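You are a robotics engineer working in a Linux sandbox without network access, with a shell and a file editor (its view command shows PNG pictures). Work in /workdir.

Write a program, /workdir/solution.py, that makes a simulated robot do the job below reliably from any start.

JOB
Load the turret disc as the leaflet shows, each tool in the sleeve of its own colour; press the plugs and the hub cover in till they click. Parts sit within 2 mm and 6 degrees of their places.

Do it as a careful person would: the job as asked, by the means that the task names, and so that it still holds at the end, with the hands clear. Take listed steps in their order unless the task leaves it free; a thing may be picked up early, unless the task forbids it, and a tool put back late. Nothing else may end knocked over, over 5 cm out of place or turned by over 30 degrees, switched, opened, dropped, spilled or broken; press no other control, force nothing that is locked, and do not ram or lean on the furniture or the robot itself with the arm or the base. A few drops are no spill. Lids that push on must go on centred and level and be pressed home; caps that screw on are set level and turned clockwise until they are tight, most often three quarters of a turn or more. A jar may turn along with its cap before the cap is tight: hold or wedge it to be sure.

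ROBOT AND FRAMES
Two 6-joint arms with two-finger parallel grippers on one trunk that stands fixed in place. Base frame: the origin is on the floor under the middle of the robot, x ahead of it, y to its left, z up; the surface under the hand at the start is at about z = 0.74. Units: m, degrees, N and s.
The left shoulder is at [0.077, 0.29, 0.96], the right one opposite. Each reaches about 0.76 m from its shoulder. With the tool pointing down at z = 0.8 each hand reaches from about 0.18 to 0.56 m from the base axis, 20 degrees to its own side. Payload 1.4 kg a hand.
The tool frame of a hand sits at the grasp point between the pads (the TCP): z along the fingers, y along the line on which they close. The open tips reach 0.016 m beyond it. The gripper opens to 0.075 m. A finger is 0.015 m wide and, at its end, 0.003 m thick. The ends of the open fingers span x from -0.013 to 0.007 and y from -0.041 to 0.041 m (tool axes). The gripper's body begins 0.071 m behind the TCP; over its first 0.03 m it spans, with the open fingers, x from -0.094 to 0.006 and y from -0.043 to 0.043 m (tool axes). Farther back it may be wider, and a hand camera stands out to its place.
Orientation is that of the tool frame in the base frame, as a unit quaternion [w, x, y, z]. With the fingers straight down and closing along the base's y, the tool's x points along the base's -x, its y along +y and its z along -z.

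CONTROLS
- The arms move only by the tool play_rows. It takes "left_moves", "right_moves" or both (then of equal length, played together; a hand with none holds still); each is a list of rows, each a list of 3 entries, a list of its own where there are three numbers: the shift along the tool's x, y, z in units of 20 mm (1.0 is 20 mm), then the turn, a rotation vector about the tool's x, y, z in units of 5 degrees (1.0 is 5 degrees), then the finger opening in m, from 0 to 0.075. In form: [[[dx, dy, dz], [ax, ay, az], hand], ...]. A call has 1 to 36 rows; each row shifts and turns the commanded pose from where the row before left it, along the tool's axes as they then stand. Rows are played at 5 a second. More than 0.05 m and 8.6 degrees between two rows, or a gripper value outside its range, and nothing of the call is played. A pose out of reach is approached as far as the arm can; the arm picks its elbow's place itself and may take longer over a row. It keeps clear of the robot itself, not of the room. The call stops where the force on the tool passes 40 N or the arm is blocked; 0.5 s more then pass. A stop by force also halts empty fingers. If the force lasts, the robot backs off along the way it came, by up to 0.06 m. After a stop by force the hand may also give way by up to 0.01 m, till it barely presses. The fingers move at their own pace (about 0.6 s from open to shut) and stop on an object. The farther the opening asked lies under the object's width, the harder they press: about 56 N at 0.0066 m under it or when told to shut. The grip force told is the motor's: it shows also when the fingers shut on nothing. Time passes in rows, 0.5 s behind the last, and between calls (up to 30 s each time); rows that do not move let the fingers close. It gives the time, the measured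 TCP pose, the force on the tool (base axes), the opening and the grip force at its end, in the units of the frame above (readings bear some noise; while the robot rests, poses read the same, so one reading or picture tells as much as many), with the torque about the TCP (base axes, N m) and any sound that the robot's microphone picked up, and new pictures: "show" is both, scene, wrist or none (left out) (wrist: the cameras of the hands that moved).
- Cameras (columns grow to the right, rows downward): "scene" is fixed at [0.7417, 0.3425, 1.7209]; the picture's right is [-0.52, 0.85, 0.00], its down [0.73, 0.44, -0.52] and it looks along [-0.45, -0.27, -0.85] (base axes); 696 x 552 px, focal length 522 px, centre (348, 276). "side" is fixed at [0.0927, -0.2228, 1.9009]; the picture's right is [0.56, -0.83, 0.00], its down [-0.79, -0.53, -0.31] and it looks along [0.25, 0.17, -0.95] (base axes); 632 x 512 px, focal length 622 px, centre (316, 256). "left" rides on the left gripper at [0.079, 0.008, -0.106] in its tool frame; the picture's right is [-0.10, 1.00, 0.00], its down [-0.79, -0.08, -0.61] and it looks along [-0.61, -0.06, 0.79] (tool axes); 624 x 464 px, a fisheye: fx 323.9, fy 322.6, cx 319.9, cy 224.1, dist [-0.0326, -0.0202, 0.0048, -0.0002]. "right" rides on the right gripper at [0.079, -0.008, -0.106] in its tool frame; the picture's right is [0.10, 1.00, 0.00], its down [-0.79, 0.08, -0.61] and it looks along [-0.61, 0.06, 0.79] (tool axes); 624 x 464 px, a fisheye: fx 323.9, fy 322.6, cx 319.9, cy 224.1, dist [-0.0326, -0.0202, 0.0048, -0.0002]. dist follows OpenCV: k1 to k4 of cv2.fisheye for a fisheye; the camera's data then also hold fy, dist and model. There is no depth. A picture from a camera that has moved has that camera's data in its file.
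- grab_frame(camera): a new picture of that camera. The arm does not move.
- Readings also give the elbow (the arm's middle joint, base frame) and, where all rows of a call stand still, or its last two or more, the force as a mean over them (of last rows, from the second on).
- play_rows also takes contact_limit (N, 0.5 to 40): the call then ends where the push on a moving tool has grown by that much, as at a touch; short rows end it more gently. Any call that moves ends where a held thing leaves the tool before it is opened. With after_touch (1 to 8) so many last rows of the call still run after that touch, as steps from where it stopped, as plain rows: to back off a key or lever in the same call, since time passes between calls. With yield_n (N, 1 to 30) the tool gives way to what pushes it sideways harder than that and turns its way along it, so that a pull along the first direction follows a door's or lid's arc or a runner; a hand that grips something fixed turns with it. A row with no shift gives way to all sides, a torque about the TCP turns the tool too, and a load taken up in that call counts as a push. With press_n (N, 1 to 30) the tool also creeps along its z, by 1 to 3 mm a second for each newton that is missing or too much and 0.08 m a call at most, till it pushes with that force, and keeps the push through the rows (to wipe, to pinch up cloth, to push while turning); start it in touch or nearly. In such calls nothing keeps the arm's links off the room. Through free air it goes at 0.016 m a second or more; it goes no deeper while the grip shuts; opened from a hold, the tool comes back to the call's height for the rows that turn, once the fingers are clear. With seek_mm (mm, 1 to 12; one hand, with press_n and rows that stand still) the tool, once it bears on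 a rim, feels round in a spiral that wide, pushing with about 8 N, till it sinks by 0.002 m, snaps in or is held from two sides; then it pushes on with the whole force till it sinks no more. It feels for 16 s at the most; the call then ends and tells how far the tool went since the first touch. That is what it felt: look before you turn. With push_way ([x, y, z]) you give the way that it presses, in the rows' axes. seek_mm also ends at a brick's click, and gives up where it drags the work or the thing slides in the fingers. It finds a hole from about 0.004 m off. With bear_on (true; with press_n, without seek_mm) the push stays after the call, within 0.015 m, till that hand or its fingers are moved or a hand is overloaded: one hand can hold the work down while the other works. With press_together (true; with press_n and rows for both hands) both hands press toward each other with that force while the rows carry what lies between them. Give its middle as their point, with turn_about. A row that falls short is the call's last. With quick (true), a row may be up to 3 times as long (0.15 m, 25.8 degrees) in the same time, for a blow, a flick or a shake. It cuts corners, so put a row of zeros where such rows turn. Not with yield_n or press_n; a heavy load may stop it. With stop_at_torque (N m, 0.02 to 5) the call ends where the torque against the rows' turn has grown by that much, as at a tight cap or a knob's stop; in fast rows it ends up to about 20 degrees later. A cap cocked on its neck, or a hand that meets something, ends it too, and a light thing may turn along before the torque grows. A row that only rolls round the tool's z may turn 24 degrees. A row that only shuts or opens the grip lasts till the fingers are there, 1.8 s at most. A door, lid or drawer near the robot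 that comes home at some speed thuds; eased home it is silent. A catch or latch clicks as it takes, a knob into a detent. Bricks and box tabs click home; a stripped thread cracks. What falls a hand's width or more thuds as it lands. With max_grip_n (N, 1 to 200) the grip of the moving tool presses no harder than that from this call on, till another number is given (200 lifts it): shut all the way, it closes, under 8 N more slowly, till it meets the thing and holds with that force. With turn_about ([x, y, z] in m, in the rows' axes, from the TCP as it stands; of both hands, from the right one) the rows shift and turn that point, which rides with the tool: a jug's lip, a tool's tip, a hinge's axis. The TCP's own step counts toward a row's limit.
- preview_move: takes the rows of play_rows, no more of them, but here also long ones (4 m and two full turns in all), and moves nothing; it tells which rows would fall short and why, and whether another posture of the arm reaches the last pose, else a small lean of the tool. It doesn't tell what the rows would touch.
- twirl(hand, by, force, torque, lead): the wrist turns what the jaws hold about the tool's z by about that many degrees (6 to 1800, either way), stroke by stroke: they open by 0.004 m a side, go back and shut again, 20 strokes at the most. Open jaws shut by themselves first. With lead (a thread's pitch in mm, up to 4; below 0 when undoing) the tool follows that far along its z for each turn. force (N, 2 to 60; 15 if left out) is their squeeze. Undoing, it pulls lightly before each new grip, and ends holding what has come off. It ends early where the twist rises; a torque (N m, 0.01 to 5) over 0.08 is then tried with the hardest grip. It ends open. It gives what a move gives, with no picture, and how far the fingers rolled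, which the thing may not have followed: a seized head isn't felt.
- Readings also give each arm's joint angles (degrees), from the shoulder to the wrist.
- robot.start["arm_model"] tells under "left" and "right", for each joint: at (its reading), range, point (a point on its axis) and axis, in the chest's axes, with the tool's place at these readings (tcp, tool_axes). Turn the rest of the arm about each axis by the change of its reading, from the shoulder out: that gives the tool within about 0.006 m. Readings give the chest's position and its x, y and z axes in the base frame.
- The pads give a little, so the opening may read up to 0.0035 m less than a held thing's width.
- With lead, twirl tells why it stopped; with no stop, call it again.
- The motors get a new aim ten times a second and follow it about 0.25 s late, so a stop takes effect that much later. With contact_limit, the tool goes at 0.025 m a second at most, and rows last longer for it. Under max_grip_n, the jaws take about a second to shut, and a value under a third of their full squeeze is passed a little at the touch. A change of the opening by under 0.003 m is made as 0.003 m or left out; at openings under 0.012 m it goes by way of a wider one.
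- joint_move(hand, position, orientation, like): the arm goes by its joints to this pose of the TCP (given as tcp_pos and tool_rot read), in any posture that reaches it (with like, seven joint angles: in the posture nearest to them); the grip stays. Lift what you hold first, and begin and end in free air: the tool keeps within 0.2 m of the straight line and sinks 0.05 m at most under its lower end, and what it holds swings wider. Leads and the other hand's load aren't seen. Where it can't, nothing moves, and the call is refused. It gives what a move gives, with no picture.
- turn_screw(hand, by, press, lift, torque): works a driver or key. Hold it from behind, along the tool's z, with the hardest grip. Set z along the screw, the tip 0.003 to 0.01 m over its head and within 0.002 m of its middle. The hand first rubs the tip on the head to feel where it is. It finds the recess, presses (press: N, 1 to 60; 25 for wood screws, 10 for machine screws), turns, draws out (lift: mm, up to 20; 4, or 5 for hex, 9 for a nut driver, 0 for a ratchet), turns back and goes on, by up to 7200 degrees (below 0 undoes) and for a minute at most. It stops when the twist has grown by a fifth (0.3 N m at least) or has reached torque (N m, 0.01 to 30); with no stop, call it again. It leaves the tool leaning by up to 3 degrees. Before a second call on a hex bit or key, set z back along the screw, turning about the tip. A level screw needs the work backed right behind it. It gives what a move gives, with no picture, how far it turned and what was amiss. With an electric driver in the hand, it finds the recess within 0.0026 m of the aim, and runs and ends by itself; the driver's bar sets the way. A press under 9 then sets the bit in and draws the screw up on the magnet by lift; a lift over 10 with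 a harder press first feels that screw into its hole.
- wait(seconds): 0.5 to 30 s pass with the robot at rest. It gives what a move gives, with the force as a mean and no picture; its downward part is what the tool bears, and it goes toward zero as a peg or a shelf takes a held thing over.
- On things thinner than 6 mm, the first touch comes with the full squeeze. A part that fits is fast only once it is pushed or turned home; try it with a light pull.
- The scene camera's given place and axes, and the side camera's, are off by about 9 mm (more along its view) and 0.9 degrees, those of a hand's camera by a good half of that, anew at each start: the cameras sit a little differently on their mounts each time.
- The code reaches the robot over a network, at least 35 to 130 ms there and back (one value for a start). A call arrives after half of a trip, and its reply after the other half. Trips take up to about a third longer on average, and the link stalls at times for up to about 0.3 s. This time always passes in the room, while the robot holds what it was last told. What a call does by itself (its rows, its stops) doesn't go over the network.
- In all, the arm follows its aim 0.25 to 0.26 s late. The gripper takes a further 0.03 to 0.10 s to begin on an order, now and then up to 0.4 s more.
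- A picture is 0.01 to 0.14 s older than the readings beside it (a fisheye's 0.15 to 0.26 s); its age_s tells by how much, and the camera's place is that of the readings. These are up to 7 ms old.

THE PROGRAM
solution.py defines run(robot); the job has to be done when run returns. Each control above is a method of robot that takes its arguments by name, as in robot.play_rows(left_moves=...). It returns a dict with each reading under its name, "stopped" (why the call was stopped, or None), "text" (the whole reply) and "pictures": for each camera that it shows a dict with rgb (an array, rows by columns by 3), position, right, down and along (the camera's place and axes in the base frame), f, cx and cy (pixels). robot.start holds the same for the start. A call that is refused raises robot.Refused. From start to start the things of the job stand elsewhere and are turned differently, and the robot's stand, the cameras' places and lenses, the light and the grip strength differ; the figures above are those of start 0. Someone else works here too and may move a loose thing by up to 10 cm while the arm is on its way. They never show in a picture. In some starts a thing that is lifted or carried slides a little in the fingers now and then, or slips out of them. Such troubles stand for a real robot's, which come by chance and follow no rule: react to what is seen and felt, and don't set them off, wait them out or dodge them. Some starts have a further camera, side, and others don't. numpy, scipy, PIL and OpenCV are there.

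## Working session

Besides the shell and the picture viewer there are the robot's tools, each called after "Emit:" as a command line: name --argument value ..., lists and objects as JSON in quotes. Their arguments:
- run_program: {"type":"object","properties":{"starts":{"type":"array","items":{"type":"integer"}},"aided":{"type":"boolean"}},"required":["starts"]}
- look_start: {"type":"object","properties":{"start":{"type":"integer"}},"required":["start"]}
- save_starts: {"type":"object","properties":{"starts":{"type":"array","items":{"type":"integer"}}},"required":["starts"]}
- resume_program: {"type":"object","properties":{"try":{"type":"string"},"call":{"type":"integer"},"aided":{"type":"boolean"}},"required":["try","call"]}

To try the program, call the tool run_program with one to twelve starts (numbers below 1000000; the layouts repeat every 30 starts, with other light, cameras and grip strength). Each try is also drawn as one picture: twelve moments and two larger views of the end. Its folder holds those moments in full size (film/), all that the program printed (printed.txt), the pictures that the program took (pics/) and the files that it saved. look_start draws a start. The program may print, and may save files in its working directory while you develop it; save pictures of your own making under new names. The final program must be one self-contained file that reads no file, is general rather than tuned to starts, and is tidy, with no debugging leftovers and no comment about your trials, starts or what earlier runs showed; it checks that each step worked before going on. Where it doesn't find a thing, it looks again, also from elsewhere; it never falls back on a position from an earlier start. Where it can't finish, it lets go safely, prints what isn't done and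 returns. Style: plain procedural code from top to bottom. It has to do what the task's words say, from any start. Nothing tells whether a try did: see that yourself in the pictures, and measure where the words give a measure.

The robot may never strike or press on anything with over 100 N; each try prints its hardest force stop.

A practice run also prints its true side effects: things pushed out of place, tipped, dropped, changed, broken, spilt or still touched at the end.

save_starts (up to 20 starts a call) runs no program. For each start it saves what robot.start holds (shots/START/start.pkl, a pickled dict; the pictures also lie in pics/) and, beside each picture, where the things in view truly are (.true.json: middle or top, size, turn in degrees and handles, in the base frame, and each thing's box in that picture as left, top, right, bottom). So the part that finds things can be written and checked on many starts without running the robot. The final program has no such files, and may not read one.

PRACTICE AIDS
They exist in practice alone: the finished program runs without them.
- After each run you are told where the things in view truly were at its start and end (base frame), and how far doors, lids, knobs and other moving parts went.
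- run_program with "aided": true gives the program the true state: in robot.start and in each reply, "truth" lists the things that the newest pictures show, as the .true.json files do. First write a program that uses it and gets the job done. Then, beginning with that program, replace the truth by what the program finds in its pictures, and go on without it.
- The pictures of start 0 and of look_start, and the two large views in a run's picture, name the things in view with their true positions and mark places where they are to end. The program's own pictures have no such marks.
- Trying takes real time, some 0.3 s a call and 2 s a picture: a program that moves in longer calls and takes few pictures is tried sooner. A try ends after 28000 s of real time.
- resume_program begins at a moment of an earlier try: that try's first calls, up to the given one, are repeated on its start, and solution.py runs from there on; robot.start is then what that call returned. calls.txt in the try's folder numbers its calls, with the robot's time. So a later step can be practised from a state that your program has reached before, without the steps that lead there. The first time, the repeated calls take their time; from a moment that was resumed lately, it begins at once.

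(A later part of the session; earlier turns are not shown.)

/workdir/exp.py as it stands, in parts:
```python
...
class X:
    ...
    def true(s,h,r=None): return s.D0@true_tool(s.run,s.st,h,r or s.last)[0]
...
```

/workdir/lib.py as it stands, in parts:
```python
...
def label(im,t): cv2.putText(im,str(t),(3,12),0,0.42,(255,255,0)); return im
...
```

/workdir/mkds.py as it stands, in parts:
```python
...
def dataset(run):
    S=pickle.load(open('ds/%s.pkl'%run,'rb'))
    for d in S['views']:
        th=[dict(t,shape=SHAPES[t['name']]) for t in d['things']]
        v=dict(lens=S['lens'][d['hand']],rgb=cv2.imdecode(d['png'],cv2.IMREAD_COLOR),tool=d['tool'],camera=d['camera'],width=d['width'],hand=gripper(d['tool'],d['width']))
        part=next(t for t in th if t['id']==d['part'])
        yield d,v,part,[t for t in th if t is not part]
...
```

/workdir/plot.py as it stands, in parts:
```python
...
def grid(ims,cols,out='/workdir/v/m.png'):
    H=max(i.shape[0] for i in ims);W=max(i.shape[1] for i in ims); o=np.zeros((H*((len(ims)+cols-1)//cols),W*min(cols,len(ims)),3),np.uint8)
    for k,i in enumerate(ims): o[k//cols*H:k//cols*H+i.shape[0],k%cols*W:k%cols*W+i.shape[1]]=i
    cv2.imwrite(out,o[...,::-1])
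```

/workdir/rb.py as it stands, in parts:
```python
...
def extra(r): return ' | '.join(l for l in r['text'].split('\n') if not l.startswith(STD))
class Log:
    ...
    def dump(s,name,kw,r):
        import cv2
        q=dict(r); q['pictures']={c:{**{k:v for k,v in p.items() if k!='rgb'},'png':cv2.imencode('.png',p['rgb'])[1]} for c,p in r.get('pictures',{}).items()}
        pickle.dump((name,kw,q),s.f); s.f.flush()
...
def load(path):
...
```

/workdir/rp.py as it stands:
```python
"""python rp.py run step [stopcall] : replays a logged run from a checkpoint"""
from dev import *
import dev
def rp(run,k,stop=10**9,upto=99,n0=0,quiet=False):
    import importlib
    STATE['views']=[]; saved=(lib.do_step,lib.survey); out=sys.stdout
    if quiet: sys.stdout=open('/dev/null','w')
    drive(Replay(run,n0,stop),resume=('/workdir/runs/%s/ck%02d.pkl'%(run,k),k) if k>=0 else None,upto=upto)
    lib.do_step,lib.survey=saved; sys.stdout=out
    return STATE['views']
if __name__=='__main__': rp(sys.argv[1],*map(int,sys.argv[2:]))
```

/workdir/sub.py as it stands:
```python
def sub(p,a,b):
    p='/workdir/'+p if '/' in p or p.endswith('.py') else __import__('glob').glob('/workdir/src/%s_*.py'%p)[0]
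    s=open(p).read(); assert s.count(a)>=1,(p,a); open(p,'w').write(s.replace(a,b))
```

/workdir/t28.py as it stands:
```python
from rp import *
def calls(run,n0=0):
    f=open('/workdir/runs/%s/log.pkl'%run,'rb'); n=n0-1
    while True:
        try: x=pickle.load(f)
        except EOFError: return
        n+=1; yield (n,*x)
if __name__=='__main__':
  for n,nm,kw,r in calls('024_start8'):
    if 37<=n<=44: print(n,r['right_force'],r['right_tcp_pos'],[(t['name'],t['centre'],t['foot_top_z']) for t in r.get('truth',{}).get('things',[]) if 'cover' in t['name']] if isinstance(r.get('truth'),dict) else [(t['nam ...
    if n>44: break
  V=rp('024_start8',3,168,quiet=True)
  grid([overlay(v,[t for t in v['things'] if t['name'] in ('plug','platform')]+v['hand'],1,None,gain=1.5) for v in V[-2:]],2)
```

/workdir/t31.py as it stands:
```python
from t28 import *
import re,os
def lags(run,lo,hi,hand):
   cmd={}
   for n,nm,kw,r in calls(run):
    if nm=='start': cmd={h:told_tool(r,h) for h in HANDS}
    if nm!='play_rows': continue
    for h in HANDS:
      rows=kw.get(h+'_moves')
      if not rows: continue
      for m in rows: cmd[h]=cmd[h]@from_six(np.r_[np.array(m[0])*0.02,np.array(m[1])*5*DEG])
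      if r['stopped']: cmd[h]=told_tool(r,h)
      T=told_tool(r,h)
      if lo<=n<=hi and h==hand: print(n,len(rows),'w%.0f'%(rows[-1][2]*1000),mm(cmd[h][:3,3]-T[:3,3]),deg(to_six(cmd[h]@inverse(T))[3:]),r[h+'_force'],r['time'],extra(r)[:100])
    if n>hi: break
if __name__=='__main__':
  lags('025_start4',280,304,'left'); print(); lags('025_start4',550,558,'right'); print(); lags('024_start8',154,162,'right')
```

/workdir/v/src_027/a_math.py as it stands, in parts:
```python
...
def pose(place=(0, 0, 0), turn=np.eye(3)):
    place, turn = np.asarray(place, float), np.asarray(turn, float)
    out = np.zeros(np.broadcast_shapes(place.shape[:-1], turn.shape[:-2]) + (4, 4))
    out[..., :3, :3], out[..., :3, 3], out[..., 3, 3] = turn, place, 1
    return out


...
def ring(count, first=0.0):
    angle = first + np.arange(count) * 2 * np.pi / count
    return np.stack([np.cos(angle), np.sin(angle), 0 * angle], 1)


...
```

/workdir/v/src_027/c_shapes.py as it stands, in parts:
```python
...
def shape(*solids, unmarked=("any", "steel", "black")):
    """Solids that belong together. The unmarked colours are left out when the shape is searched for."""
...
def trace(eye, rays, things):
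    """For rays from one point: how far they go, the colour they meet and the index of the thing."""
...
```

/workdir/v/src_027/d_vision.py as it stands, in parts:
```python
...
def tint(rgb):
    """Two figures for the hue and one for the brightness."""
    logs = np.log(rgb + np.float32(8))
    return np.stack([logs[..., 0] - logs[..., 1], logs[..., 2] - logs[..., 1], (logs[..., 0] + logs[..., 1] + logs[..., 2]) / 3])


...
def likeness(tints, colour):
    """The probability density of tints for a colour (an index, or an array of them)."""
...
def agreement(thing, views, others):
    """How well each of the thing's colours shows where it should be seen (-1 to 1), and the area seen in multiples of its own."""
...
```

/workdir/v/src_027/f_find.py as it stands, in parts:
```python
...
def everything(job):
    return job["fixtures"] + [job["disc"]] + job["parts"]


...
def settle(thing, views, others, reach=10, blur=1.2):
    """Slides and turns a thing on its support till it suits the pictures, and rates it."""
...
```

```bash
cd /workdir; export OMP_NUM_THREADS=1 OPENBLAS_NUM_THREADS=1
cat > t38.py <<'E'
"""pixel samples by class"""
from mkds import *
R=[]
rng=np.random.default_rng(0)
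def samples(v,things,tag):
    rays=v['lens']['rays'][::2,::2]; H,W=rays.shape[:2]; eye=v['camera'][:3,3]
    far,col,own=trace(eye,rays.reshape(-1,3)@v['camera'][:3,:3].T,things+v['hand'])
    key=(col+20*(own+1)).reshape(H,W).astype(np.float32); k=np.ones((2,2)) 
    inner=(cv2.erode(key,np.ones((3,3)))==cv2.dilate(key,np.ones((3,3))))&(v['lens']['valid'][::2,::2]>0)&(own.reshape(H,W)>=0)
    rgb=v['rgb'][::2,::2]*v['lens']['gain']; names=[t['name'] for t in things+v['hand']]
    for u in np.unique(key[inner]).astype(int):
        idx=np.argwhere(inner&(key==u)); idx=idx[rng.permutation(len(idx))[:(300 if u%20==1 else 40)]]; i,j=idx.T
        R.append(dict(tag=tag,name=names[u//20-1],colour=COLOURS[u%20],rgb=rgb[i,j],ang=np.arccos(rays[i,j,2]),far=far.reshape(H,W)[i,j],P=eye+far.reshape(H,W)[i,j,None]*(rays[i,j]@v['camera'][:3,:3].T)))
for s in (7,10,11,12,13,15,16,18):
    for i,(d,v,part,rest) in enumerate(dataset('027_start%d'%s)):
        if i%3==0 and d.get('ok',True): part['pose']=d['after']; samples(v,rest+[part],(s,d['hand'],d['n']))
for s in list(range(19)):
    job=pickle.load(open('v/job%d.pkl'%s,'rb'))
    for i,v in enumerate(job['views']):
        if i%2==0: samples(v,everything(job),(s,v['arm']['hand'],-i))
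pickle.dump(R,open('v/samples.pkl','wb'))
E
time python t38.py
cat > t39.py <<'E'
from dev import *
R=pickle.load(open('v/samples.pkl','rb'))
W=[r for r in R if r['name']=='table']
ang=np.concatenate([r['ang'] for r in W]); b=np.concatenate([tint(r['rgb'])[2]-np.median(tint(r['rgb'])[2]) for r in W]); P=np.concatenate([r['P'] for r in W])
for lo in np.arange(0,1.2,0.1): m=(ang>lo)&(ang<lo+0.1); print('%.1f %.2f'%(lo,np.median(b[m])) if m.any() else '',end=' | ')
print()
for lo in np.arange(0.15,0.8,0.05): m=(P[:,0]>lo)&(P[:,0]<lo+0.05); print('x%.2f %.2f'%(lo,np.median(b[m])) if m.any() else '',end=' | ')
print()
for s in (7,11,16):
    print(s,[ '%.0f'%np.median(r['rgb'][:,1]) for r in W if r['tag'][0]==s and r['tag'][1]=='right'])
from collections import defaultdict
G=defaultdict(list)
for r in R: G[r['colour'],r['name'].split()[-1]].append(r['rgb'])
for k in sorted(G):
    x=np.concatenate(G[k]); t=tint(x); q=np.percentile(t,[10,50,90],axis=1); c=TINTS[:,COLOURS.index(k[0])]
    if len(x)>300: print('%-7s %-9s %6d'%(*k,len(x)),np.median(x,0).round(),' '.join('[%.2f %.2f %.2f]'%tuple(q[:,i]) for i in range(3)),'model %.2f %.2f %.2f'%tuple(c[:3]))
E
python t39.py
```

```text
0.0 -0.06 | 0.1 -0.04 | 0.2 -0.04 | 0.3 -0.02 | 0.4 -0.02 | 0.5 -0.01 | 0.6 0.00 | 0.7 0.02 | 0.8 0.03 | 0.9 0.04 | 1.0 0.07 | 1.1 0.06 | 
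x0.15 -0.25 | x0.20 -0.03 | x0.25 0.05 | x0.30 0.03 | x0.35 0.00 | x0.40 -0.04 | x0.45 -0.04 | x0.50 -0.02 | x0.55 -0.00 | x0.60 -0.00 | x0.65 0.01 | x0.70 0.01 | x0.75 0.00 | 
7 ['106', '116', '96', '109', '83', '104', '102', '91', '103', '98', '112', '127', '101', '113', '123', '110', '115', '99', '129', '104', '101', '124', '103', '113', '121', '110', '113', '120', '121', '104', '104', '109']
11 ['102', '107', '94', '95', '90', '93', '102', '81', '112', '109', '113', '103', '93', '94', '107', '110', '94', '104', '99', '132', '103', '101', '100']
16 ['90', '107', '91', '102', '109', '88', '103', '100', '94', '115']
any     disc        4864 [88. 90. 92.] [-0.04 -0.02 0.00] [0.00 0.02 0.05] [4.30 4.58 4.82] model 0.05 -0.09 4.57
any     rack        8832 [27. 44. 30.] [-0.47 -0.38 -0.30] [-0.38 -0.29 -0.21] [3.28 3.71 4.07] model 0.05 -0.09 4.57
any     sleeve      8933 [43. 34. 26.] [-0.73 0.07 0.75] [-0.76 -0.15 0.10] [3.23 3.66 4.23] model 0.05 -0.09 4.57
black   disc        9382 [37. 39. 41.] [-0.07 -0.03 0.00] [0.00 0.04 0.08] [3.49 3.85 4.14] model 0.00 0.04 3.34
black   holder     20543 [15. 15. 16.] [-0.08 -0.01 0.06] [-0.01 0.06 0.12] [2.56 3.15 3.55] model 0.00 0.04 3.34
black   rack        9036 [20. 34. 23.] [-0.48 -0.40 -0.34] [-0.38 -0.30 -0.25] [3.08 3.51 3.77] model 0.00 0.04 3.34
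blue    disc        5542 [107. 127. 171.] [-0.49 -0.17 -0.05] [0.07 0.26 0.55] [4.43 4.93 5.36] model -0.50 0.57 4.55
blue    sleeve      4762 [ 51.  84. 146.] [-0.53 -0.42 -0.29] [0.43 0.52 0.58] [3.94 4.55 4.77] model -0.50 0.57 4.55
blue    tool        1526 [28. 56. 99.] [-0.66 -0.58 -0.46] [0.45 0.52 0.57] [3.90 4.14 4.37] model -0.50 0.57 4.55
dark    cover      10670 [48. 49. 50.] [-0.04 -0.01 0.03] [-0.03 0.01 0.05] [3.56 4.04 4.28] model 0.02 -0.02 4.04
dark    finger     35120 [44. 42. 40.] [-0.01 0.03 0.08] [-0.12 -0.05 0.01] [3.63 3.91 4.23] model 0.02 -0.02 4.04
dark    holder     44541 [41. 39. 37.] [-0.05 0.02 0.13] [-0.15 -0.02 0.05] [3.54 3.85 4.23] model 0.02 -0.02 4.04
dark    palm       17560 [49. 48. 47.] [-0.02 0.02 0.07] [-0.10 -0.03 0.02] [3.49 4.03 5.04] model 0.02 -0.02 4.04
dark    platform    8845 [49. 47. 46.] [-0.02 0.02 0.13] [-0.15 -0.02 0.04] [3.39 4.02 4.48] model 0.02 -0.02 4.04
dark    pointer     4036 [30. 28. 26.] [-0.02 0.13 0.20] [-0.25 -0.15 0.07] [3.06 3.59 4.05] model 0.02 -0.02 4.04
dark    tool        5902 [45. 44. 44.] [-0.03 0.01 0.08] [-0.08 0.01 0.06] [3.59 3.96 4.40] model 0.02 -0.02 4.04
gold    holder      2343 [122.  94.  38.] [0.19 0.23 0.26] [-0.87 -0.79 -0.65] [3.91 4.45 4.85] model 0.23 -0.86 4.56
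gold    tool       11861 [115.  88.  29.] [0.14 0.23 0.30] [-1.28 -0.90 -0.65] [3.96 4.32 4.89] model 0.23 -0.86 4.56
green   disc        5478 [107. 141. 112.] [-0.81 -0.26 -0.08] [-0.56 -0.20 -0.07] [4.20 4.84 5.26] model -0.81 -0.58 4.41
green   sleeve      6091 [ 48. 105.  59.] [-0.86 -0.70 -0.51] [-0.65 -0.54 -0.43] [3.76 4.32 4.59] model -0.81 -0.58 4.41
green   tool        1482 [32. 85. 43.] [-0.94 -0.86 -0.74] [-0.66 -0.62 -0.58] [3.78 4.05 4.23] model -0.81 -0.58 4.41
grey    disc       14651 [113. 114. 116.] [-0.03 -0.01 0.01] [-0.02 0.01 0.04] [4.61 4.81 5.05] model -0.01 0.01 4.84
orange  disc        5745 [164.  86.  35.] [0.51 0.61 0.67] [-1.01 -0.74 -0.46] [3.94 4.48 4.73] model 0.59 -0.80 4.49
orange  pointer     8799 [96. 45. 17.] [0.53 0.62 0.70] [-0.96 -0.69 -0.48] [3.45 3.92 4.77] model 0.59 -0.80 4.49
orange  sleeve      4182 [153.  75.  27.] [0.56 0.65 0.73] [-1.19 -0.83 -0.55] [3.84 4.35 4.74] model 0.59 -0.80 4.49
orange  tool        1941 [131.  61.  17.] [0.66 0.70 0.74] [-1.20 -1.04 -0.80] [3.81 4.12 4.35] model 0.59 -0.80 4.49
paper   leaflet    15718 [169. 164. 156.] [-0.00 0.02 0.06] [-0.10 -0.04 -0.02] [4.53 5.14 5.36] model 0.02 -0.04 5.15
rack    rack       26365 [ 72. 107.  79.] [-0.39 -0.36 -0.30] [-0.33 -0.28 -0.25] [4.01 4.53 4.67] model -0.37 -0.28 4.51
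red     disc        6295 [171.  89.  86.] [0.11 0.56 1.07] [-0.09 -0.03 0.00] [4.27 4.75 5.34] model 0.94 -0.11 4.34
red     sleeve      5765 [148.  52.  48.] [0.79 0.96 1.10] [-0.21 -0.08 -0.03] [3.83 4.40 4.63] model 0.94 -0.11 4.34
red     tool         658 [113.  34.  27.] [0.93 1.05 1.16] [-0.23 -0.16 -0.11] [3.71 4.03 4.25] model 0.94 -0.11 4.34
steel   disc       11503 [83. 75. 65.] [0.05 0.10 0.14] [-0.21 -0.13 -0.07] [4.12 4.41 4.58] model 0.05 -0.14 4.46
steel   holder      8186 [79. 68. 55.] [0.03 0.14 0.18] [-0.26 -0.18 -0.06] [4.09 4.31 4.56] model 0.05 -0.14 4.46
steel   sleeve     12702 [83. 71. 57.] [0.07 0.14 0.19] [-0.27 -0.20 -0.11] [4.07 4.35 4.56] model 0.05 -0.14 4.46
steel   tool       18788 [88. 85. 72.] [-0.19 0.05 0.17] [-0.24 -0.14 -0.05] [4.25 4.49 4.71] model 0.05 -0.14 4.46
white   disc        5867 [129. 128. 125.] [-0.01 0.01 0.03] [-0.06 -0.02 -0.00] [4.15 4.91 5.26] model 0.01 -0.03 5.16
white   sleeve      5272 [163. 160. 154.] [-0.00 0.02 0.05] [-0.08 -0.04 -0.01] [4.67 5.12 5.37] model 0.01 -0.03 5.16
white   tool        1869 [145. 141. 131.] [0.01 0.03 0.08] [-0.13 -0.06 -0.04] [4.34 4.99 5.20] model 0.01 -0.03 5.16
wood    table     131700 [129. 104.  75.] [0.17 0.20 0.22] [-0.34 -0.30 -0.25] [4.41 4.68 4.88] model 0.19 -0.30 4.68
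yellow  disc       10119 [134. 113.  32.] [0.13 0.17 0.21] [-1.63 -1.10 -0.69] [3.69 4.49 4.84] model 0.19 -1.32 4.53
yellow  plug       25826 [157. 128.  28.] [0.17 0.20 0.25] [-1.80 -1.34 -0.96] [4.00 4.54 4.81] model 0.19 -1.32 4.53
real	0m18.828s
user	0m18.219s
sys	0m0.508s
```

```bash
cd /workdir; export OMP_NUM_THREADS=1 OPENBLAS_NUM_THREADS=1
python - <<'E'
from sub import sub
sub('c','''gold=(140, 110, 42, 0.3, 0.05, 0.45), rack=(70, 105, 77, 0.12, 0.035, 0.35), paper=(168, 165, 158, 0, 0.04, 0.35))''',
'''gold=(130, 100, 36, 0.3, 0.05, 0.45), rack=(70, 105, 77, 0.12, 0.035, 0.35), paper=(168, 165, 158, 0, 0.04, 0.35),
               cream=(140, 133, 120, 0.6, 0.025, 0.33))''')
sub('c','rod(colour, shank + 0.2, 44, 58)','rod(colour.replace("white", "cream"), shank + 0.2, 44, 58)')
sub('c','white=(168, 167, 162, 0, 0.03, 0.28), orange=(165, 88, 35, 0.2, 0.06, 0.4)','white=(165, 162, 156, 0.6, 0.025, 0.28), orange=(155, 78, 29, 0.25, 0.07, 0.4)')
sub('c','dark=(50, 49, 48, 0, 0.04, 0.4)','dark=(45, 44, 43, 0, 0.045, 0.36)')
sub('d','''    odds = np.clip(np.log((likeness(tints, colour) + 0.03 * other)''','''    odds = np.clip(np.log((likeness(tints, colour) + 0.1 * other)''')
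E
cat > t40.py <<'E'
"""confirm: present vs displaced"""
from mkds import *
rng=np.random.default_rng(0); P=[];A=[]
for s in map(int,sys.argv[1:]):
    last=None
    for d,v,part,rest in dataset('027_start%d'%s):
        if d['kind']!='confirm' or (not d['ok'] and last==part['name']): continue
        last=part['name'] if not d['ok'] else None
        t=settle(dict(part),[v],rest,12,0.9); P.append((t['colours'],t['share'],t['seen'],s,d['n'],part['name']))
        if not d['ok']: continue
        for k in range(3):
            r=np.exp(rng.uniform(np.log(0.005),np.log(0.08))); u=settle(dict(part,pose=pose(r*ring(1,rng.random()*7)[0])@t['pose']),[v],rest,12,0.9)
            e=np.linalg.norm((u['pose']-t['pose'])[:3,3])
            if e>0.003: A.append((u['colours'],u['share'],u['seen'],s,d['n'],part['name'],e*1000))
f=lambda x:' '.join('%.2f'%y if isinstance(y,float) else str(y) for y in x)
print(len(P),len(A)); print('present, low colours'); [print('  ',f(x)) for x in sorted(P)[:10]]
print('present, low share'); [print('  ',f(x)) for x in sorted(P,key=lambda x:x[1])[:10]]
print('absent, high share'); [print('  ',f(x)) for x in sorted(A,key=lambda x:-x[1]-0.1*x[0])[:14]]
E
(python t40.py 7 10 11 12 > v/a.txt 2>&1 &) ; python t40.py 13 15 16 18; sleep 8; cat v/a.txt
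```

```text
150 312
present, low colours
   -0.77 0.15 0.87 15 143 holder
   -0.61 0.25 0.64 13 112 plug
   -0.60 0.26 0.68 13 208 plug
   -0.59 0.28 0.69 13 232 plug
   -0.55 0.29 0.71 13 196 plug
   -0.53 0.27 0.71 13 100 plug
   -0.52 0.30 0.70 13 88 plug
   -0.50 0.31 0.71 13 76 plug
   -0.49 0.33 0.74 13 172 plug
   -0.45 0.33 0.75 13 124 plug
present, low share
   -0.77 0.15 0.87 15 143 holder
   -0.61 0.25 0.64 13 112 plug
   0.56 0.26 0.75 16 387 plug
   -0.60 0.26 0.68 13 208 plug
   -0.53 0.27 0.71 13 100 plug
   -0.59 0.28 0.69 13 232 plug
   -0.55 0.29 0.71 13 196 plug
   -0.52 0.30 0.70 13 88 plug
   -0.50 0.31 0.71 13 76 plug
   -0.36 0.33 0.78 13 184 plug
absent, high share
   -0.15 0.52 0.41 18 530 blue tool 9.34
   0.57 0.43 0.12 15 383 green sleeve 20.96
   0.48 0.38 1.72 15 398 blue sleeve 4.08
   0.49 0.38 0.45 15 118 plug 12.18
   -0.38 0.45 2.65 18 507 red tool 10.81
   0.43 0.35 0.88 15 175 holder 7.79
   -0.41 0.43 2.43 18 507 red tool 9.20
   0.65 0.33 0.24 18 312 green sleeve 21.47
   0.28 0.35 0.81 16 554 holder 8.09
   0.29 0.34 0.85 16 449 holder 9.31
   0.22 0.34 0.87 16 528 holder 7.62
   0.51 0.31 0.77 16 49 plug 7.46
   0.69 0.29 0.86 16 26 cover 3.77
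   0.16 0.34 0.86 18 165 holder 7.29
183 388
present, low colours
   -0.89 0.11 0.83 12 112 holder
   -0.89 0.12 0.75 11 125 plug
   0.00 0.00 0.00 10 365 red sleeve
   0.16 0.55 1.82 11 522 orange sleeve
   0.17 0.53 1.84 11 502 orange sleeve
   0.17 0.56 1.83 11 532 orange sleeve
   0.18 0.59 1.83 11 402 orange sleeve
   0.18 0.56 1.84 11 512 orange sleeve
   0.18 0.55 1.83 11 472 orange sleeve
   0.18 0.56 1.85 11 492 orange sleeve
present, low share
   0.00 0.00 0.00 10 365 red sleeve
   -0.89 0.11 0.83 12 112 holder
   -0.89 0.12 0.75 11 125 plug
   0.17 0.53 1.84 11 502 orange sleeve
   0.28 0.54 1.10 10 390 white tool
   0.18 0.54 1.83 11 442 orange sleeve
   0.19 0.55 1.83 11 432 orange sleeve
   0.16 0.55 1.82 11 522 orange sleeve
   0.18 0.55 1.84 11 452 orange sleeve
   0.18 0.55 1.83 11 462 orange sleeve
absent, high share
   -0.61 0.54 0.50 12 557 red tool 70.47
   0.59 0.34 1.20 7 390 white tool 4.92
   0.04 0.38 1.57 7 318 blue sleeve 13.69
   -0.10 0.38 0.42 12 578 blue tool 13.22
   0.18 0.34 1.77 11 431 orange sleeve 6.68
   -0.39 0.40 0.23 12 305 white sleeve 54.31
   0.36 0.32 0.90 12 123 holder 5.63
   0.67 0.29 0.82 10 104 plug 5.02
   0.32 0.32 0.62 12 305 white sleeve 15.67
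   0.61 0.29 0.93 11 25 cover 4.82
   0.17 0.33 0.68 12 252 holder 59.35
   0.38 0.30 0.72 12 93 plug 9.69
   0.24 0.31 0.83 12 192 holder 9.01
   0.12 0.32 1.78 11 441 orange sleeve 6.84
```

```bash
cd /workdir; export OMP_NUM_THREADS=1 OPENBLAS_NUM_THREADS=1
python - <<'E'
from sub import sub
sub('j','''    if trial["rating"] > 0.7 and trial["share"] > 0.45:''','''    if trial["colours"] > -0.1 and trial["share"] > 0.43:''')
E
L(){ awk -v a=$2 -v b=$3 '$1+0>=a&&$1+0<=b' runs/027_start$1/out.txt | cut -c1-140; echo; }
for s in 12 15; do grep -E "PLAN|travel" runs/027_start$s/out.txt | awk '$1<145' | awk '$2=="PLAN" || $NF<6' | cut -c1-130; echo; done; grep -E "PLAN|STEP" runs/027_start16/out.txt | cut -c1-130 | head -50
```

```text
  24 PLAN cover None right c0.8 lean14 j456 -46,0,4>-39,0,3 gap8 at (549.1 -455.1 740.1)
  44 PLAN plug 5 left c0.3 lean8 j456 -72,0,4>-32,0,5 gap8 at (306.8 332.2 740.1)
  66 PLAN plug 2 left c1.1 lean8 j456 -73,-6,-47>-20,6,66 gap8 at (250.6 263.6 740.1)
  90 PLAN plug 7 left c0.7 lean8 j456 -59,-7,-48>-50,0,-1 gap8 at (250.7 12.3 740.2)
 110 PLAN holder 4 left c1.9 lean-4 j456 -50,-1,5>-23,-4,109 gap8 at (297.0 192.7 740.2)
 121 PLAN holder 4 left c2.1 lean20 j456 -24,-20,-80>-42,8,25 gap8 at (576.4 326.4 740.2)
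 142 PLAN holder 3 left c4.2 lean8 j456 -40,1,14>-54,-3,-18 gap8 at (473.9 481.0 740.3) STAGED (250.0 -10.0)

  24 PLAN cover None right c0.3 lean8 j456 -67,0,-7>-25,1,1 gap8 at (306.5 -182.9 740.2)
  49 PLAN plug 5 left c0.2 lean2 j456 -37,-1,0>-38,-1,-5 gap8 at (465.4 501.9 740.0)
  81 PLAN plug 2 right c2.4 lean2 j456 -27,2,37>-27,1,-4 gap4 at (241.9 130.1 740.1)
 116 PLAN plug 7 left c2.4 lean-10 j456 -65,0,-16>-36,0,-8 gap8 at (200.5 276.3 740.1)
 140 PLAN holder 4 left c0.6 lean8 j456 -66,5,69>-38,2,27 gap8 at (245.3 360.8 740.2)

  22 STEP 0 cover None sim 51 real 173 cpu 40
  24 PLAN cover None left c0.2 lean2 j456 -31,0,0>-35,0,-1 gap8 at (268.5 -101.4 740.2)
  44 STEP 1 plug 5 sim 117 real 212 cpu 41
  46 PLAN plug 5 left c0.2 lean2 j456 -63,0,4>-30,0,2 gap8 at (294.0 268.8 740.1)
  73 STEP 2 plug 2 sim 160 real 248 cpu 42
  75 PLAN plug 2 left c0.6 lean2 j456 -66,-2,-65>-25,0,7 gap8 at (252.0 345.4 740.0)
 104 STEP 3 plug 7 sim 207 real 287 cpu 44
 106 PLAN plug 7 left c1.6 lean8 j456 -26,2,20>-53,-1,-4 gap8 at (522.8 92.4 740.0)
 417 PLAN plug 7 left c0.2 lean2 j456 -62,0,1>-46,0,-4 gap8 at (304.4 352.0 740.0)
 445 STEP 4 holder 4 sim 722 real 811 cpu 70
 447 PLAN holder 4 left c0.3 lean8 j456 -41,0,4>-30,2,22 gap8 at (419.2 546.5 740.2)
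 468 STEP 5 holder 3 sim 760 real 842 cpu 72
 470 PLAN holder 3 left c1.3 lean2 j456 -52,1,64>-24,-2,-99 gap8 at (280.5 487.9 740.0)
 493 STEP 6 holder 1 sim 807 real 882 cpu 75
 495 PLAN holder 1 left c0.8 lean2 j456 -56,-1,-37>-38,-3,-88 gap8 at (231.2 419.2 740.0)
 523 STEP 7 holder 6 sim 856 real 927 cpu 76
 525 PLAN holder 6 left c0.6 lean14 j456 -36,-6,-25>-56,3,16 gap8 at (562.6 330.4 740.2)
 549 STEP 8 holder 0 sim 896 real 959 cpu 77
 551 PLAN holder 0 left c4.8 lean-10 j456 -49,0,-11>-21,-3,11 gap8 at (207.3 240.3 740.0) STAGED (240.0 -40.0)
 575 PLAN holder 0 right c0.3 lean8 j456 -63,1,-11>-39,6,26 gap8 at (240.3 -42.1 739.9)
 595 STEP 9 white sleeve 4 sim 970 real 1019 cpu 80
 599 PLAN white sleeve 4 left c4.2 lean-4 j456 -20,2,-113>-23,-4,91 gap8 at (303.7 -183.4 740.2)
 617 STEP 10 green sleeve 3 sim 1016 real 1057 cpu 81
 621 PLAN green sleeve 3 right c0.6 lean14 j456 -73,2,4>-36,2,0 gap8 at (371.1 -420.4 740.0)
 645 STEP 11 blue sleeve 1 sim 1066 real 1116 cpu 83
 647 PLAN blue sleeve 1 right c0.2 lean8 j456 -72,0,-6>-40,1,-10 gap8 at (293.7 -282.2 740.1)
 667 STEP 12 orange sleeve 6 sim 1100 real 1154 cpu 84
 671 PLAN orange sleeve 6 left c2.5 lean26 j456 -42,11,23>-68,1,2 gap8 at (494.4 -81.2 740.2)
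 691 STEP 13 red sleeve 0 sim 1140 real 1192 cpu 85
 695 PLAN red sleeve 0 right c0.2 lean8 j456 -57,1,-1>-34,2,-2 gap8 at (449.9 -301.2 740.0)
 716 STEP 14 white tool 4 sim 1179 real 1233 cpu 86
 716 PLAN white tool 4 NONE
 744 PLAN white tool 4 NONE
 771 PLAN white tool 4 NONE
```

```bash
cd /workdir; export OMP_NUM_THREADS=1 OPENBLAS_NUM_THREADS=1
cat > t41.py <<'E'
from mkds import *
for s,xy,stop in ((12,(0.296,0.197),113),(15,(0.262,0.352),144)):
    for d,v,part,rest in dataset('027_start%d'%s):
        if d['n']>stop: break
        h=min([t for t in rest+[part] if t['name']=='holder'],key=lambda t:np.linalg.norm(t['pose'][:2,3]-xy))
        c,a=agreement(h,[v],rest+[part])
        if a>0.15: print(s,d['n'],d['kind'],part['name'],d['hand'],'%.2f %.2f'%(c,a))
E
python t41.py
```

```text
12 32 grip cover right 0.37 1.00
12 34 grip cover right 0.28 1.04
12 40 seated cover right 0.34 1.05
12 45 confirm plug left 0.34 0.97
12 46 confirm plug left 0.25 0.91
12 68 confirm plug left 0.35 0.94
12 69 confirm plug left -0.86 0.70
12 76 grip plug left -0.88 0.81
12 78 grip plug left -0.83 0.25
12 88 seated plug left -0.86 0.33
12 112 confirm holder left -0.89 0.83
15 34 grip cover right 0.35 0.47
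15 36 grip cover right 0.28 0.53
15 45 seated cover right 0.29 0.53
15 82 confirm plug right 0.51 0.40
15 94 grip plug right 0.31 0.37
15 96 grip plug right 0.23 0.26
15 102 grip plug right 0.24 0.25
15 112 seated plug right 0.31 0.33
15 117 confirm plug left 0.49 0.86
15 118 confirm plug left 0.62 0.89
15 142 confirm holder left 0.52 0.85
15 143 confirm holder left -0.74 0.87
```

```bash
cd /workdir; export OMP_NUM_THREADS=1 OPENBLAS_NUM_THREADS=1
cat > pv.py <<'E'
"""python pv.py run n... : the pictures of these calls"""
from t28 import *
def pics(run,ns,n0=0):
    out=[]
    for n,nm,kw,r in calls(run,n0):
        if n in ns:
            for c,p in r['pictures'].items(): out.append(label(np.clip(cv2.imdecode(p['png'],cv2.IMREAD_COLOR)[::-1,::-1]*1.3,0,255).astype(np.uint8),'%s %d %s'%(run,n,c)))
        if n>=max(ns): break
    return out
if __name__=='__main__':
    ims=[]
    for a in sys.argv[1:]: run,ns=a.split(':'); ims+=pics(run,list(map(int,ns.split(','))))
    grid(ims,2)
E
python pv.py 027_start12:68,69 027_start15:142,143
L(){ awk -v a=$2 -v b=$3 '$1+0>=a&&$1+0<=b' runs/027_start$1/out.txt | cut -c1-140; echo; }; L 16 106 175
```

```text
 106 PLAN plug 7 left c1.6 lean8 j456 -26,2,20>-53,-1,-4 gap8 at (522.8 92.4 740.0)
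 106 travel left 3 0 1 6
 108   observe (2.8 1.6 0.3) [-0.2 -0.6 1.1] 0.20 94
 109   observe (-2.6 1.6 -1.6) [0.1 0.3 0.1] 0.70 368
 109   confirm plug (-0.0 -0.2 0.0) 0.73 0.79 seen 0.44
 110   observe (0.3 -0.8 2.3) [0.1 -0.3 0.2] 0.71 289
 110   confirm plug (0.4 -3.3 -0.0) -0.06 0.73 seen 0.02
 112   down (0.8 -0.4 2.5)
 114   shut (0.6 -0.4 0.6) width 20.6
 115 travel left 8 0 1 6
 116     ! stopped in row 8 (left hand): the force on the tool passed its limit at 40 N (the readings are from after the stop); the commande
 118   observe (-2.3 0.8 -0.4) [0.4 0.1 0.2] 0.71 472
 118   grip (-1.5 -0.0 -0.1) [0.1 1.1 -0.0] 0.49 
 120   observe (1.0 -1.4 1.4) [-0.2 -0.2 -0.1] 0.73 414
 120   grip (-2.6 0.3 1.5) [-0.0 0.4 -0.0] 0.58 
 124   dip (-1.5 -0.8 3.3) (1.6 -1.1 -1.7)
 125   push (1.6 -0.8 -1.5)
 126   observe (0.1 -0.1 -0.1) [-0.0 -0.0 0.1] 0.71 387
 126   grip (-4.8 0.9 -0.6) [-0.0 7.0 -0.0] 0.47 SLID 0.64
 126   seen (1.0 -0.0 0.9)
 130   dip (0.1 0.0 4.0) (1.3 -0.3 1.4)
 131   push (1.2 0.1 1.2)
 132   observe (-0.1 -0.2 0.0) [-0.1 -0.0 0.0] 0.74 406
 132   grip (-6.2 0.1 -0.1) [0.0 -4.6 0.0] 0.66 SLID 0.88
 132   seen (6.6 -4.4 1.8)
 137   dip (-0.1 -0.3 4.0) (-1.5 2.0 0.7)
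 138   push (-1.4 2.0 0.6)
 139   observe (0.1 0.2 0.2) [0.2 0.1 -0.1] 0.73 354
 139   grip (-6.3 0.1 1.1) [-0.1 -5.5 0.1] 0.81 
 139   seen (-1.1 2.1 -0.5)
 144   dip (-1.2 -0.7 1.3) (-0.6 1.1 -0.5)
 145   push (-0.4 1.2 -0.6)
 146   observe (-0.2 0.3 -0.3) [-0.1 -0.0 0.1] 0.73 359
 146   grip (-6.3 0.1 0.4) [0.1 -4.5 0.0] 0.81 
 146   seen (-0.7 1.4 -0.0)
 151   dip (0.3 -0.5 5.1) (0.8 -1.9 0.1)
 152   push (0.6 -1.7 0.1)
 153   observe (0.2 -0.1 0.2) [0.0 -0.0 0.0] 0.73 365
 153   grip (-5.6 0.2 -0.5) [0.1 -7.6 0.0] 0.97 
 153   seen (1.4 -1.9 1.1)
 158   dip (-0.7 -0.5 3.6) (-1.1 -0.5 0.3)
 159   push (-1.1 -0.4 0.1)
 160   observe (-0.2 0.1 -0.0) [0.1 0.1 -0.1] 0.72 352
 160   grip (-5.8 0.1 0.1) [0.0 -7.1 0.0] 0.91 
 160   seen (-1.1 -0.4 -0.2)
 165   dip (0.4 0.0 4.8) (0.7 0.7 -0.1)
 166   push (0.8 0.7 -0.2)
 167   observe (-0.1 0.0 -0.2) [-0.1 -0.1 0.1] 0.72 363
 167   grip (-6.5 0.1 1.4) [-0.0 -4.5 0.1] 0.86 
 167   seen (0.5 0.8 -1.5)
 172   dip (-1.1 0.3 3.1) (0.3 1.6 -1.1)
 173   push (0.2 1.5 -1.3)
 174   observe (0.2 0.0 0.3) [0.0 0.0 -0.1] 0.73 360
 174   grip (-5.7 0.1 0.1) [0.0 -6.9 0.1] 0.98 
 174   seen (0.6 1.4 0.5)
```

View /workdir/v/m.png

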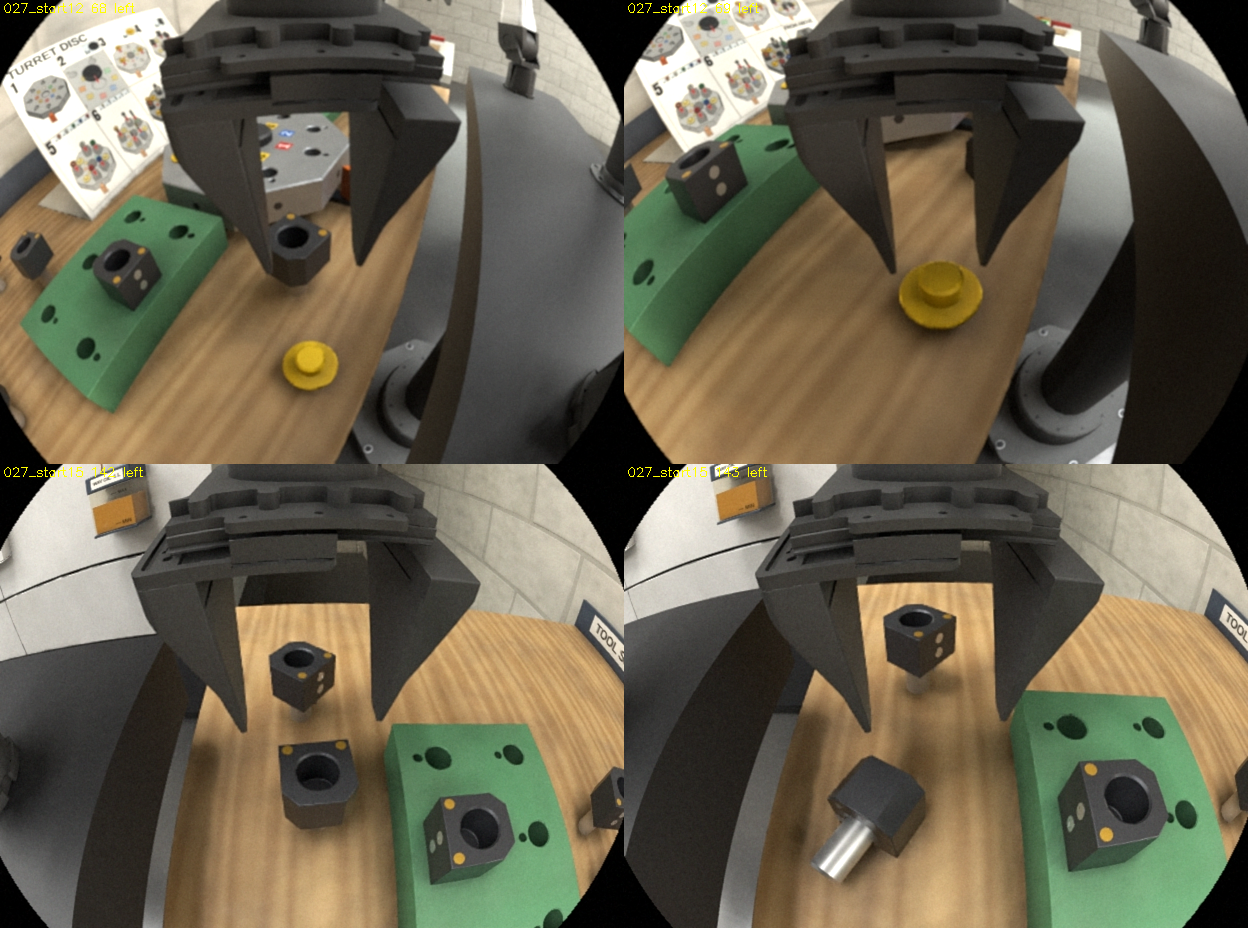

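```bash
cd /workdir; export OMP_NUM_THREADS=1 OPENBLAS_NUM_THREADS=1
python - <<'E'
from t31 import *
for n,nm,kw,r in calls('027_start16'):
    if 110<=n<=118: print(n,nm,r['left_tcp_pos'],r['left_force'],r['left_moment'],r['left_width'],r['time'],extra(r)[:200] if r['stopped'] else '')
    if n>118: break
print([ (t['name'],t['centre']) for t in json.load(open('shots/16/pics/000_scene.true.json'))['things'] if 'plug' in t['name'] or 'disc' in t['name']])
E
python pv.py 027_start16:109,110,120,174
```

```text
110 play_rows [0.5174, 0.1212, 0.7918] [-11.5, 4.1, -0.2] [0.0, 0.0, 0.01] 0.0377 216.0 
111 play_rows [0.5205, 0.1199, 0.7896] [-4.2, 2.0, 0.4] [-0.02, 0.02, -0.01] 0.0377 217.2 
112 play_rows [0.5202, 0.1202, 0.7736] [-2.4, 0.0, -0.4] [0.02, -0.01, 0.03] 0.0377 218.6 
113 play_rows [0.5198, 0.1201, 0.771] [2.8, -1.2, 1.4] [0.05, -0.06, -0.03] 0.0377 219.8 
114 play_rows [0.5202, 0.1201, 0.7719] [12.5, -4.9, -0.3] [-0.03, 0.06, 0.05] 0.0206 220.8 
115 play_rows [0.518, 0.1217, 0.7731] [3.7, -1.0, -5.5] [0.01, -0.06, 0.03] 0.0206 222.2 
116 play_rows [0.5201, 0.1181, 0.778] [-7.8, 2.7, -0.7] [-0.02, -0.08, 0.03] 0.0209 224.3 stops so far: 1, the hardest at 40 N | stopped in row 8 (left hand): the force on the tool passed its limit at 40 N (the readings are from after the stop); the commanded pose is now the measured one
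117 joint_move [0.5183, 0.1184, 0.7773] [-2.6, 1.3, -0.2] [-0.02, -0.03, 0.0] 0.0209 225.1 
118 play_rows [0.316, 0.1698, 0.9107] [-3.1, 1.2, -3.1] [-0.01, -0.04, 0.01] 0.0206 227.9 
[('blanking plug', [0.282, 0.281, 0.753])]
```

View /workdir/v/m.png

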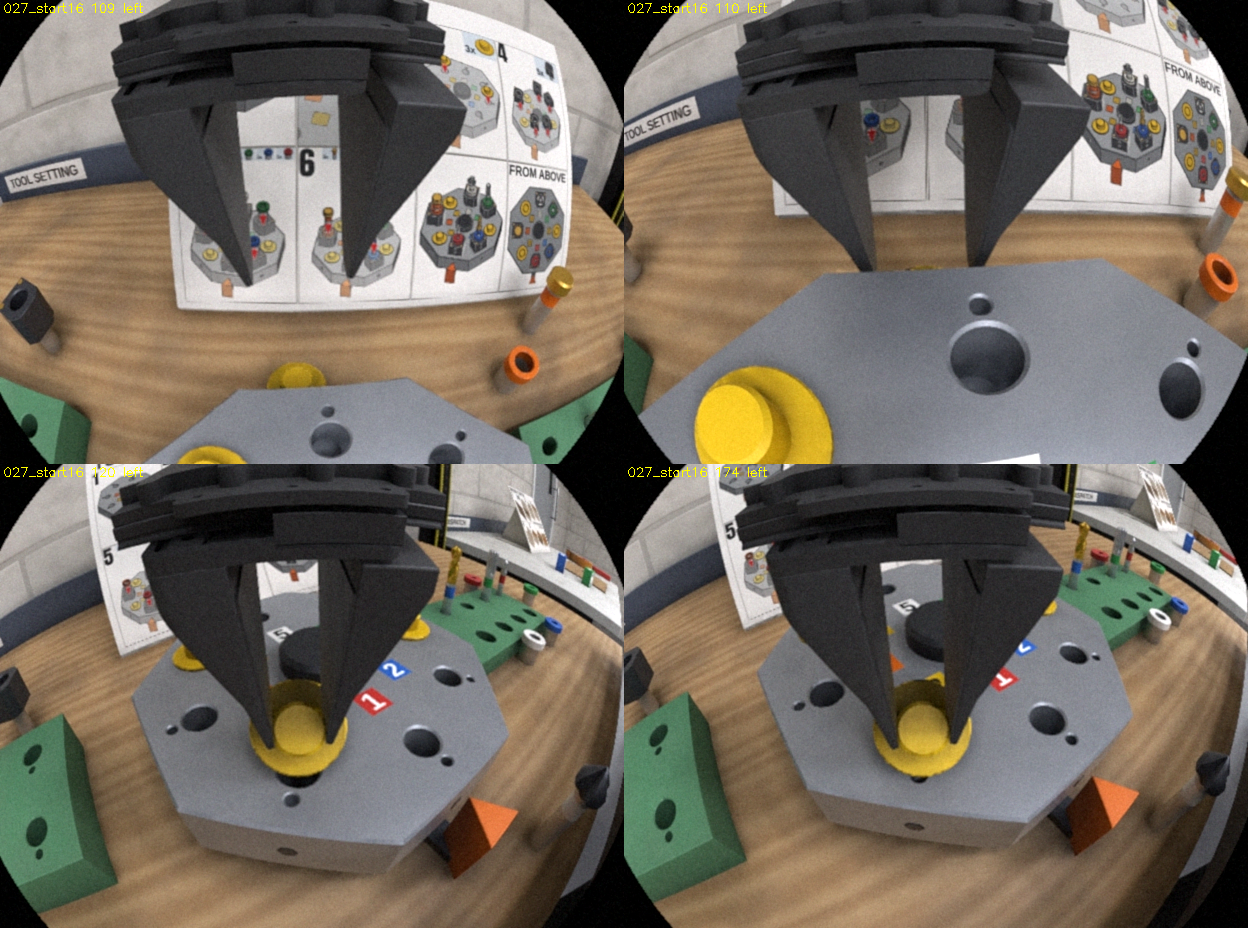

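```bash
cd /workdir; export OMP_NUM_THREADS=1 OPENBLAS_NUM_THREADS=1
L(){ awk -v a=$2 -v b=$3 '$1+0>=a&&$1+0<=b' runs/027_start$1/out.txt | grep -v observe | cut -c1-150; echo; }; L 12 372 440;  L 18 425 455; L 11 46 85; L 7 410 432
```

```text
 372   seated? (-0.2 -0.0 -0.4) [-0.1 -0.3 -0.0] 0.80 0.90
 372 STEP 12 orange sleeve 6 sim 727 real 792 cpu 71
 374 PLAN orange sleeve 6 right c3.6 lean26 j456 -92,1,6>-42,-1,-2 gap8 at (360.7 -322.0 740.1)
 374 travel right 2 0 1 6
 376   confirm orange sleeve (0.3 0.2 0.0) 0.82 0.79 seen 1.80
 377   confirm orange sleeve (0.4 0.2 -0.0) 0.80 0.75 seen 1.85
 380   down (3.4 0.2 2.2)
 384   shut (-0.5 0.3 0.3) width 30.4
 385 travel right 8 0 1 6
 387   grip (-0.5 0.4 1.3) [-0.1 0.0 0.0] 0.97 
 389   grip (0.0 0.3 0.4) [0.3 0.3 -0.2] 0.94 
 391   BLOCKED (1.1 2.2 10.2)
 392 travel right 3 0 1 6
 394   grip (-0.4 0.4 1.1) [0.0 0.1 -0.0] 0.96 
 396   grip (-0.0 0.2 0.5) [0.3 0.4 -0.2] 0.97 
 399   BLOCKED (1.2 -0.3 8.5)
 400 travel right 3 0 1 6
 402   grip (-0.6 0.5 1.4) [-0.0 0.0 0.0] 0.96 
 404   grip (0.6 0.1 -0.5) [0.4 1.0 -0.2] 0.95 
 407   BLOCKED (-0.4 1.7 8.9)
 408 travel right 3 0 1 6
 410   grip (-0.1 0.3 0.6) [0.2 0.1 -0.1] 0.88 
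 412   grip (-0.3 0.2 0.8) [0.2 -0.1 -0.1] 0.92 
 416   confirm orange sleeve (-1.4 -1.0 -0.0) 0.83 0.77 seen 1.86
 416 travel right 5 0 1 6
 420 PLAN orange sleeve 6 left c0.6 lean14 j456 -40,-1,-4>-48,1,5 gap8 at (328.4 -141.3 740.0)
 420 travel left 1 0 1 6
 421   confirm orange sleeve (-0.8 -0.5 -0.0) 0.66 0.72 seen 1.74
 422   confirm orange sleeve (-0.0 -0.5 -0.1) 0.60 0.67 seen 1.81
 426   down (1.8 -0.1 1.8)
 430   shut (0.3 -0.4 0.1) width 30.4
 431 travel left 8 0 1 6
 433   grip (-2.5 -0.5 2.8) [0.2 -0.6 -0.1] 0.91 
 435   grip (-2.4 -0.4 2.6) [0.4 -0.1 -0.1] 1.00 
 439   dip (0.9 -0.1 3.1) (1.2 -0.2 -6.0)
 440   slide (1.8 -0.2 -1.6)

 425   down (-0.3 0.6 1.2)
 426   shut (-1.2 1.0 1.1) width 26.5
 427 travel right 8 0 1 6
 429   grip (0.8 0.2 0.5) [1.0 0.9 -0.7] 0.50 
 431   grip (0.7 0.3 0.4) [1.5 2.8 -1.0] 0.55 
 435   dip (1.1 -1.1 4.9) (7.4 2.1 0.6)
 436   push (4.7 -0.1 -3.0)
 437   grip (1.3 0.3 -0.3) [1.2 -1.6 -0.8] 0.50 
 437   seen (9.7 3.9 1.6)
 441   BLOCKED (1.3 1.1 8.2)
 442 travel right 3 0 1 6
 444   grip (1.4 0.3 -0.6) [1.2 -2.0 -0.8] 0.56 
 446   grip (1.4 0.4 -0.6) [1.3 -1.6 -0.8] 0.56 
 450   dip (0.7 0.3 4.3) (0.1 0.1 -9.8)
 451   slide (0.5 0.5 0.2)
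 454   seated? (-1.0 -0.3 1.7) [0.7 -0.5 0.0] 0.62 0.10
 454 STEP 15 orange tool 6 sim 832 real 871 cpu 67

  48 PLAN plug 5 left c2.9 lean26 j456 -86,0,-3>-48,2,0 gap8 at (349.5 49.5 740.3)
  48 travel left 1 0 1 6
  49   confirm plug (-0.0 -0.1 -0.0) 0.89 0.80 seen 0.78
  50   confirm plug (0.3 -0.6 -0.0) 0.86 0.74 seen 0.62
  51   down (0.8 -0.3 1.7)
  53   shut (0.6 -0.4 -0.8) width 20.5
  54 travel left 8 0 1 6
  56   grip (-0.9 -0.1 1.3) [0.2 -1.6 -0.1] 0.62 
  59   grip (-0.6 -0.1 1.1) [0.1 0.0 -0.1] 0.75 
  63   dip (1.9 -0.5 7.2) (2.5 -0.7 6.5)
  64   push (0.9 -0.9 5.8)
  66   grip (-0.7 -0.1 1.2) [-0.1 -0.1 0.0] 0.70 
  66   seen (2.2 -1.2 7.1)
  70   BLOCKED (3.3 -1.7 6.9)
  71 travel left 5 0 1 6
  73   grip (-0.6 -0.1 0.9) [0.2 -1.4 -0.1] 0.63 
  75   grip (-0.4 0.1 0.7) [0.1 -0.3 -0.0] 0.79 
  79   dip (-0.9 0.8 4.1) (1.5 -0.5 -1.4)
  80   push (-0.4 0.2 -12.4)
  81   press 14 (-0.9 0.4 -1.7) False
  82     ! None heard: snap
  82   press 22 (-5.0 2.4 -5.9) True
  85   seated? (0.2 -0.2 0.5) [0.9 0.6 -0.0] 0.82 0.54
  85 STEP 2 plug 2 sim 191 real 256 cpu 36
  85 travel left 3 0 1 6

 411 PLAN white tool 4 right c1.5 lean20 j456 -39,0,5>-41,0,7 gap8 at (613.9 -344.5 740.1)
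 411 travel right 1 0 1 6
 412   confirm white tool (0.0 0.0 0.0) 0.65 0.65 seen 1.15
 413   confirm white tool (-0.0 0.0 0.0) 0.68 0.64 seen 1.22
 414   down (-0.6 1.0 0.2)
 415   shut (-0.3 1.1 -0.3) width 27.0
 416 travel right 8 0 1 6
 418   grip (2.4 -0.2 -4.2) [0.9 -2.3 -0.2] 0.76 
 420   grip (2.1 -0.2 -3.6) [0.8 -1.9 -0.2] 0.79 
 422   BLOCKED (-0.9 -0.8 -1.9)
 423 travel right 3 0 1 6
 425   grip (2.2 -0.2 -3.8) [0.7 -2.3 -0.2] 0.77 
 427   grip (0.7 -0.0 -1.8) [0.9 1.1 -0.3] 0.75 
 431   dip (-0.2 1.9 5.6) (-0.2 2.0 1.2)
 432   push (-1.8 2.4 -0.1)
```

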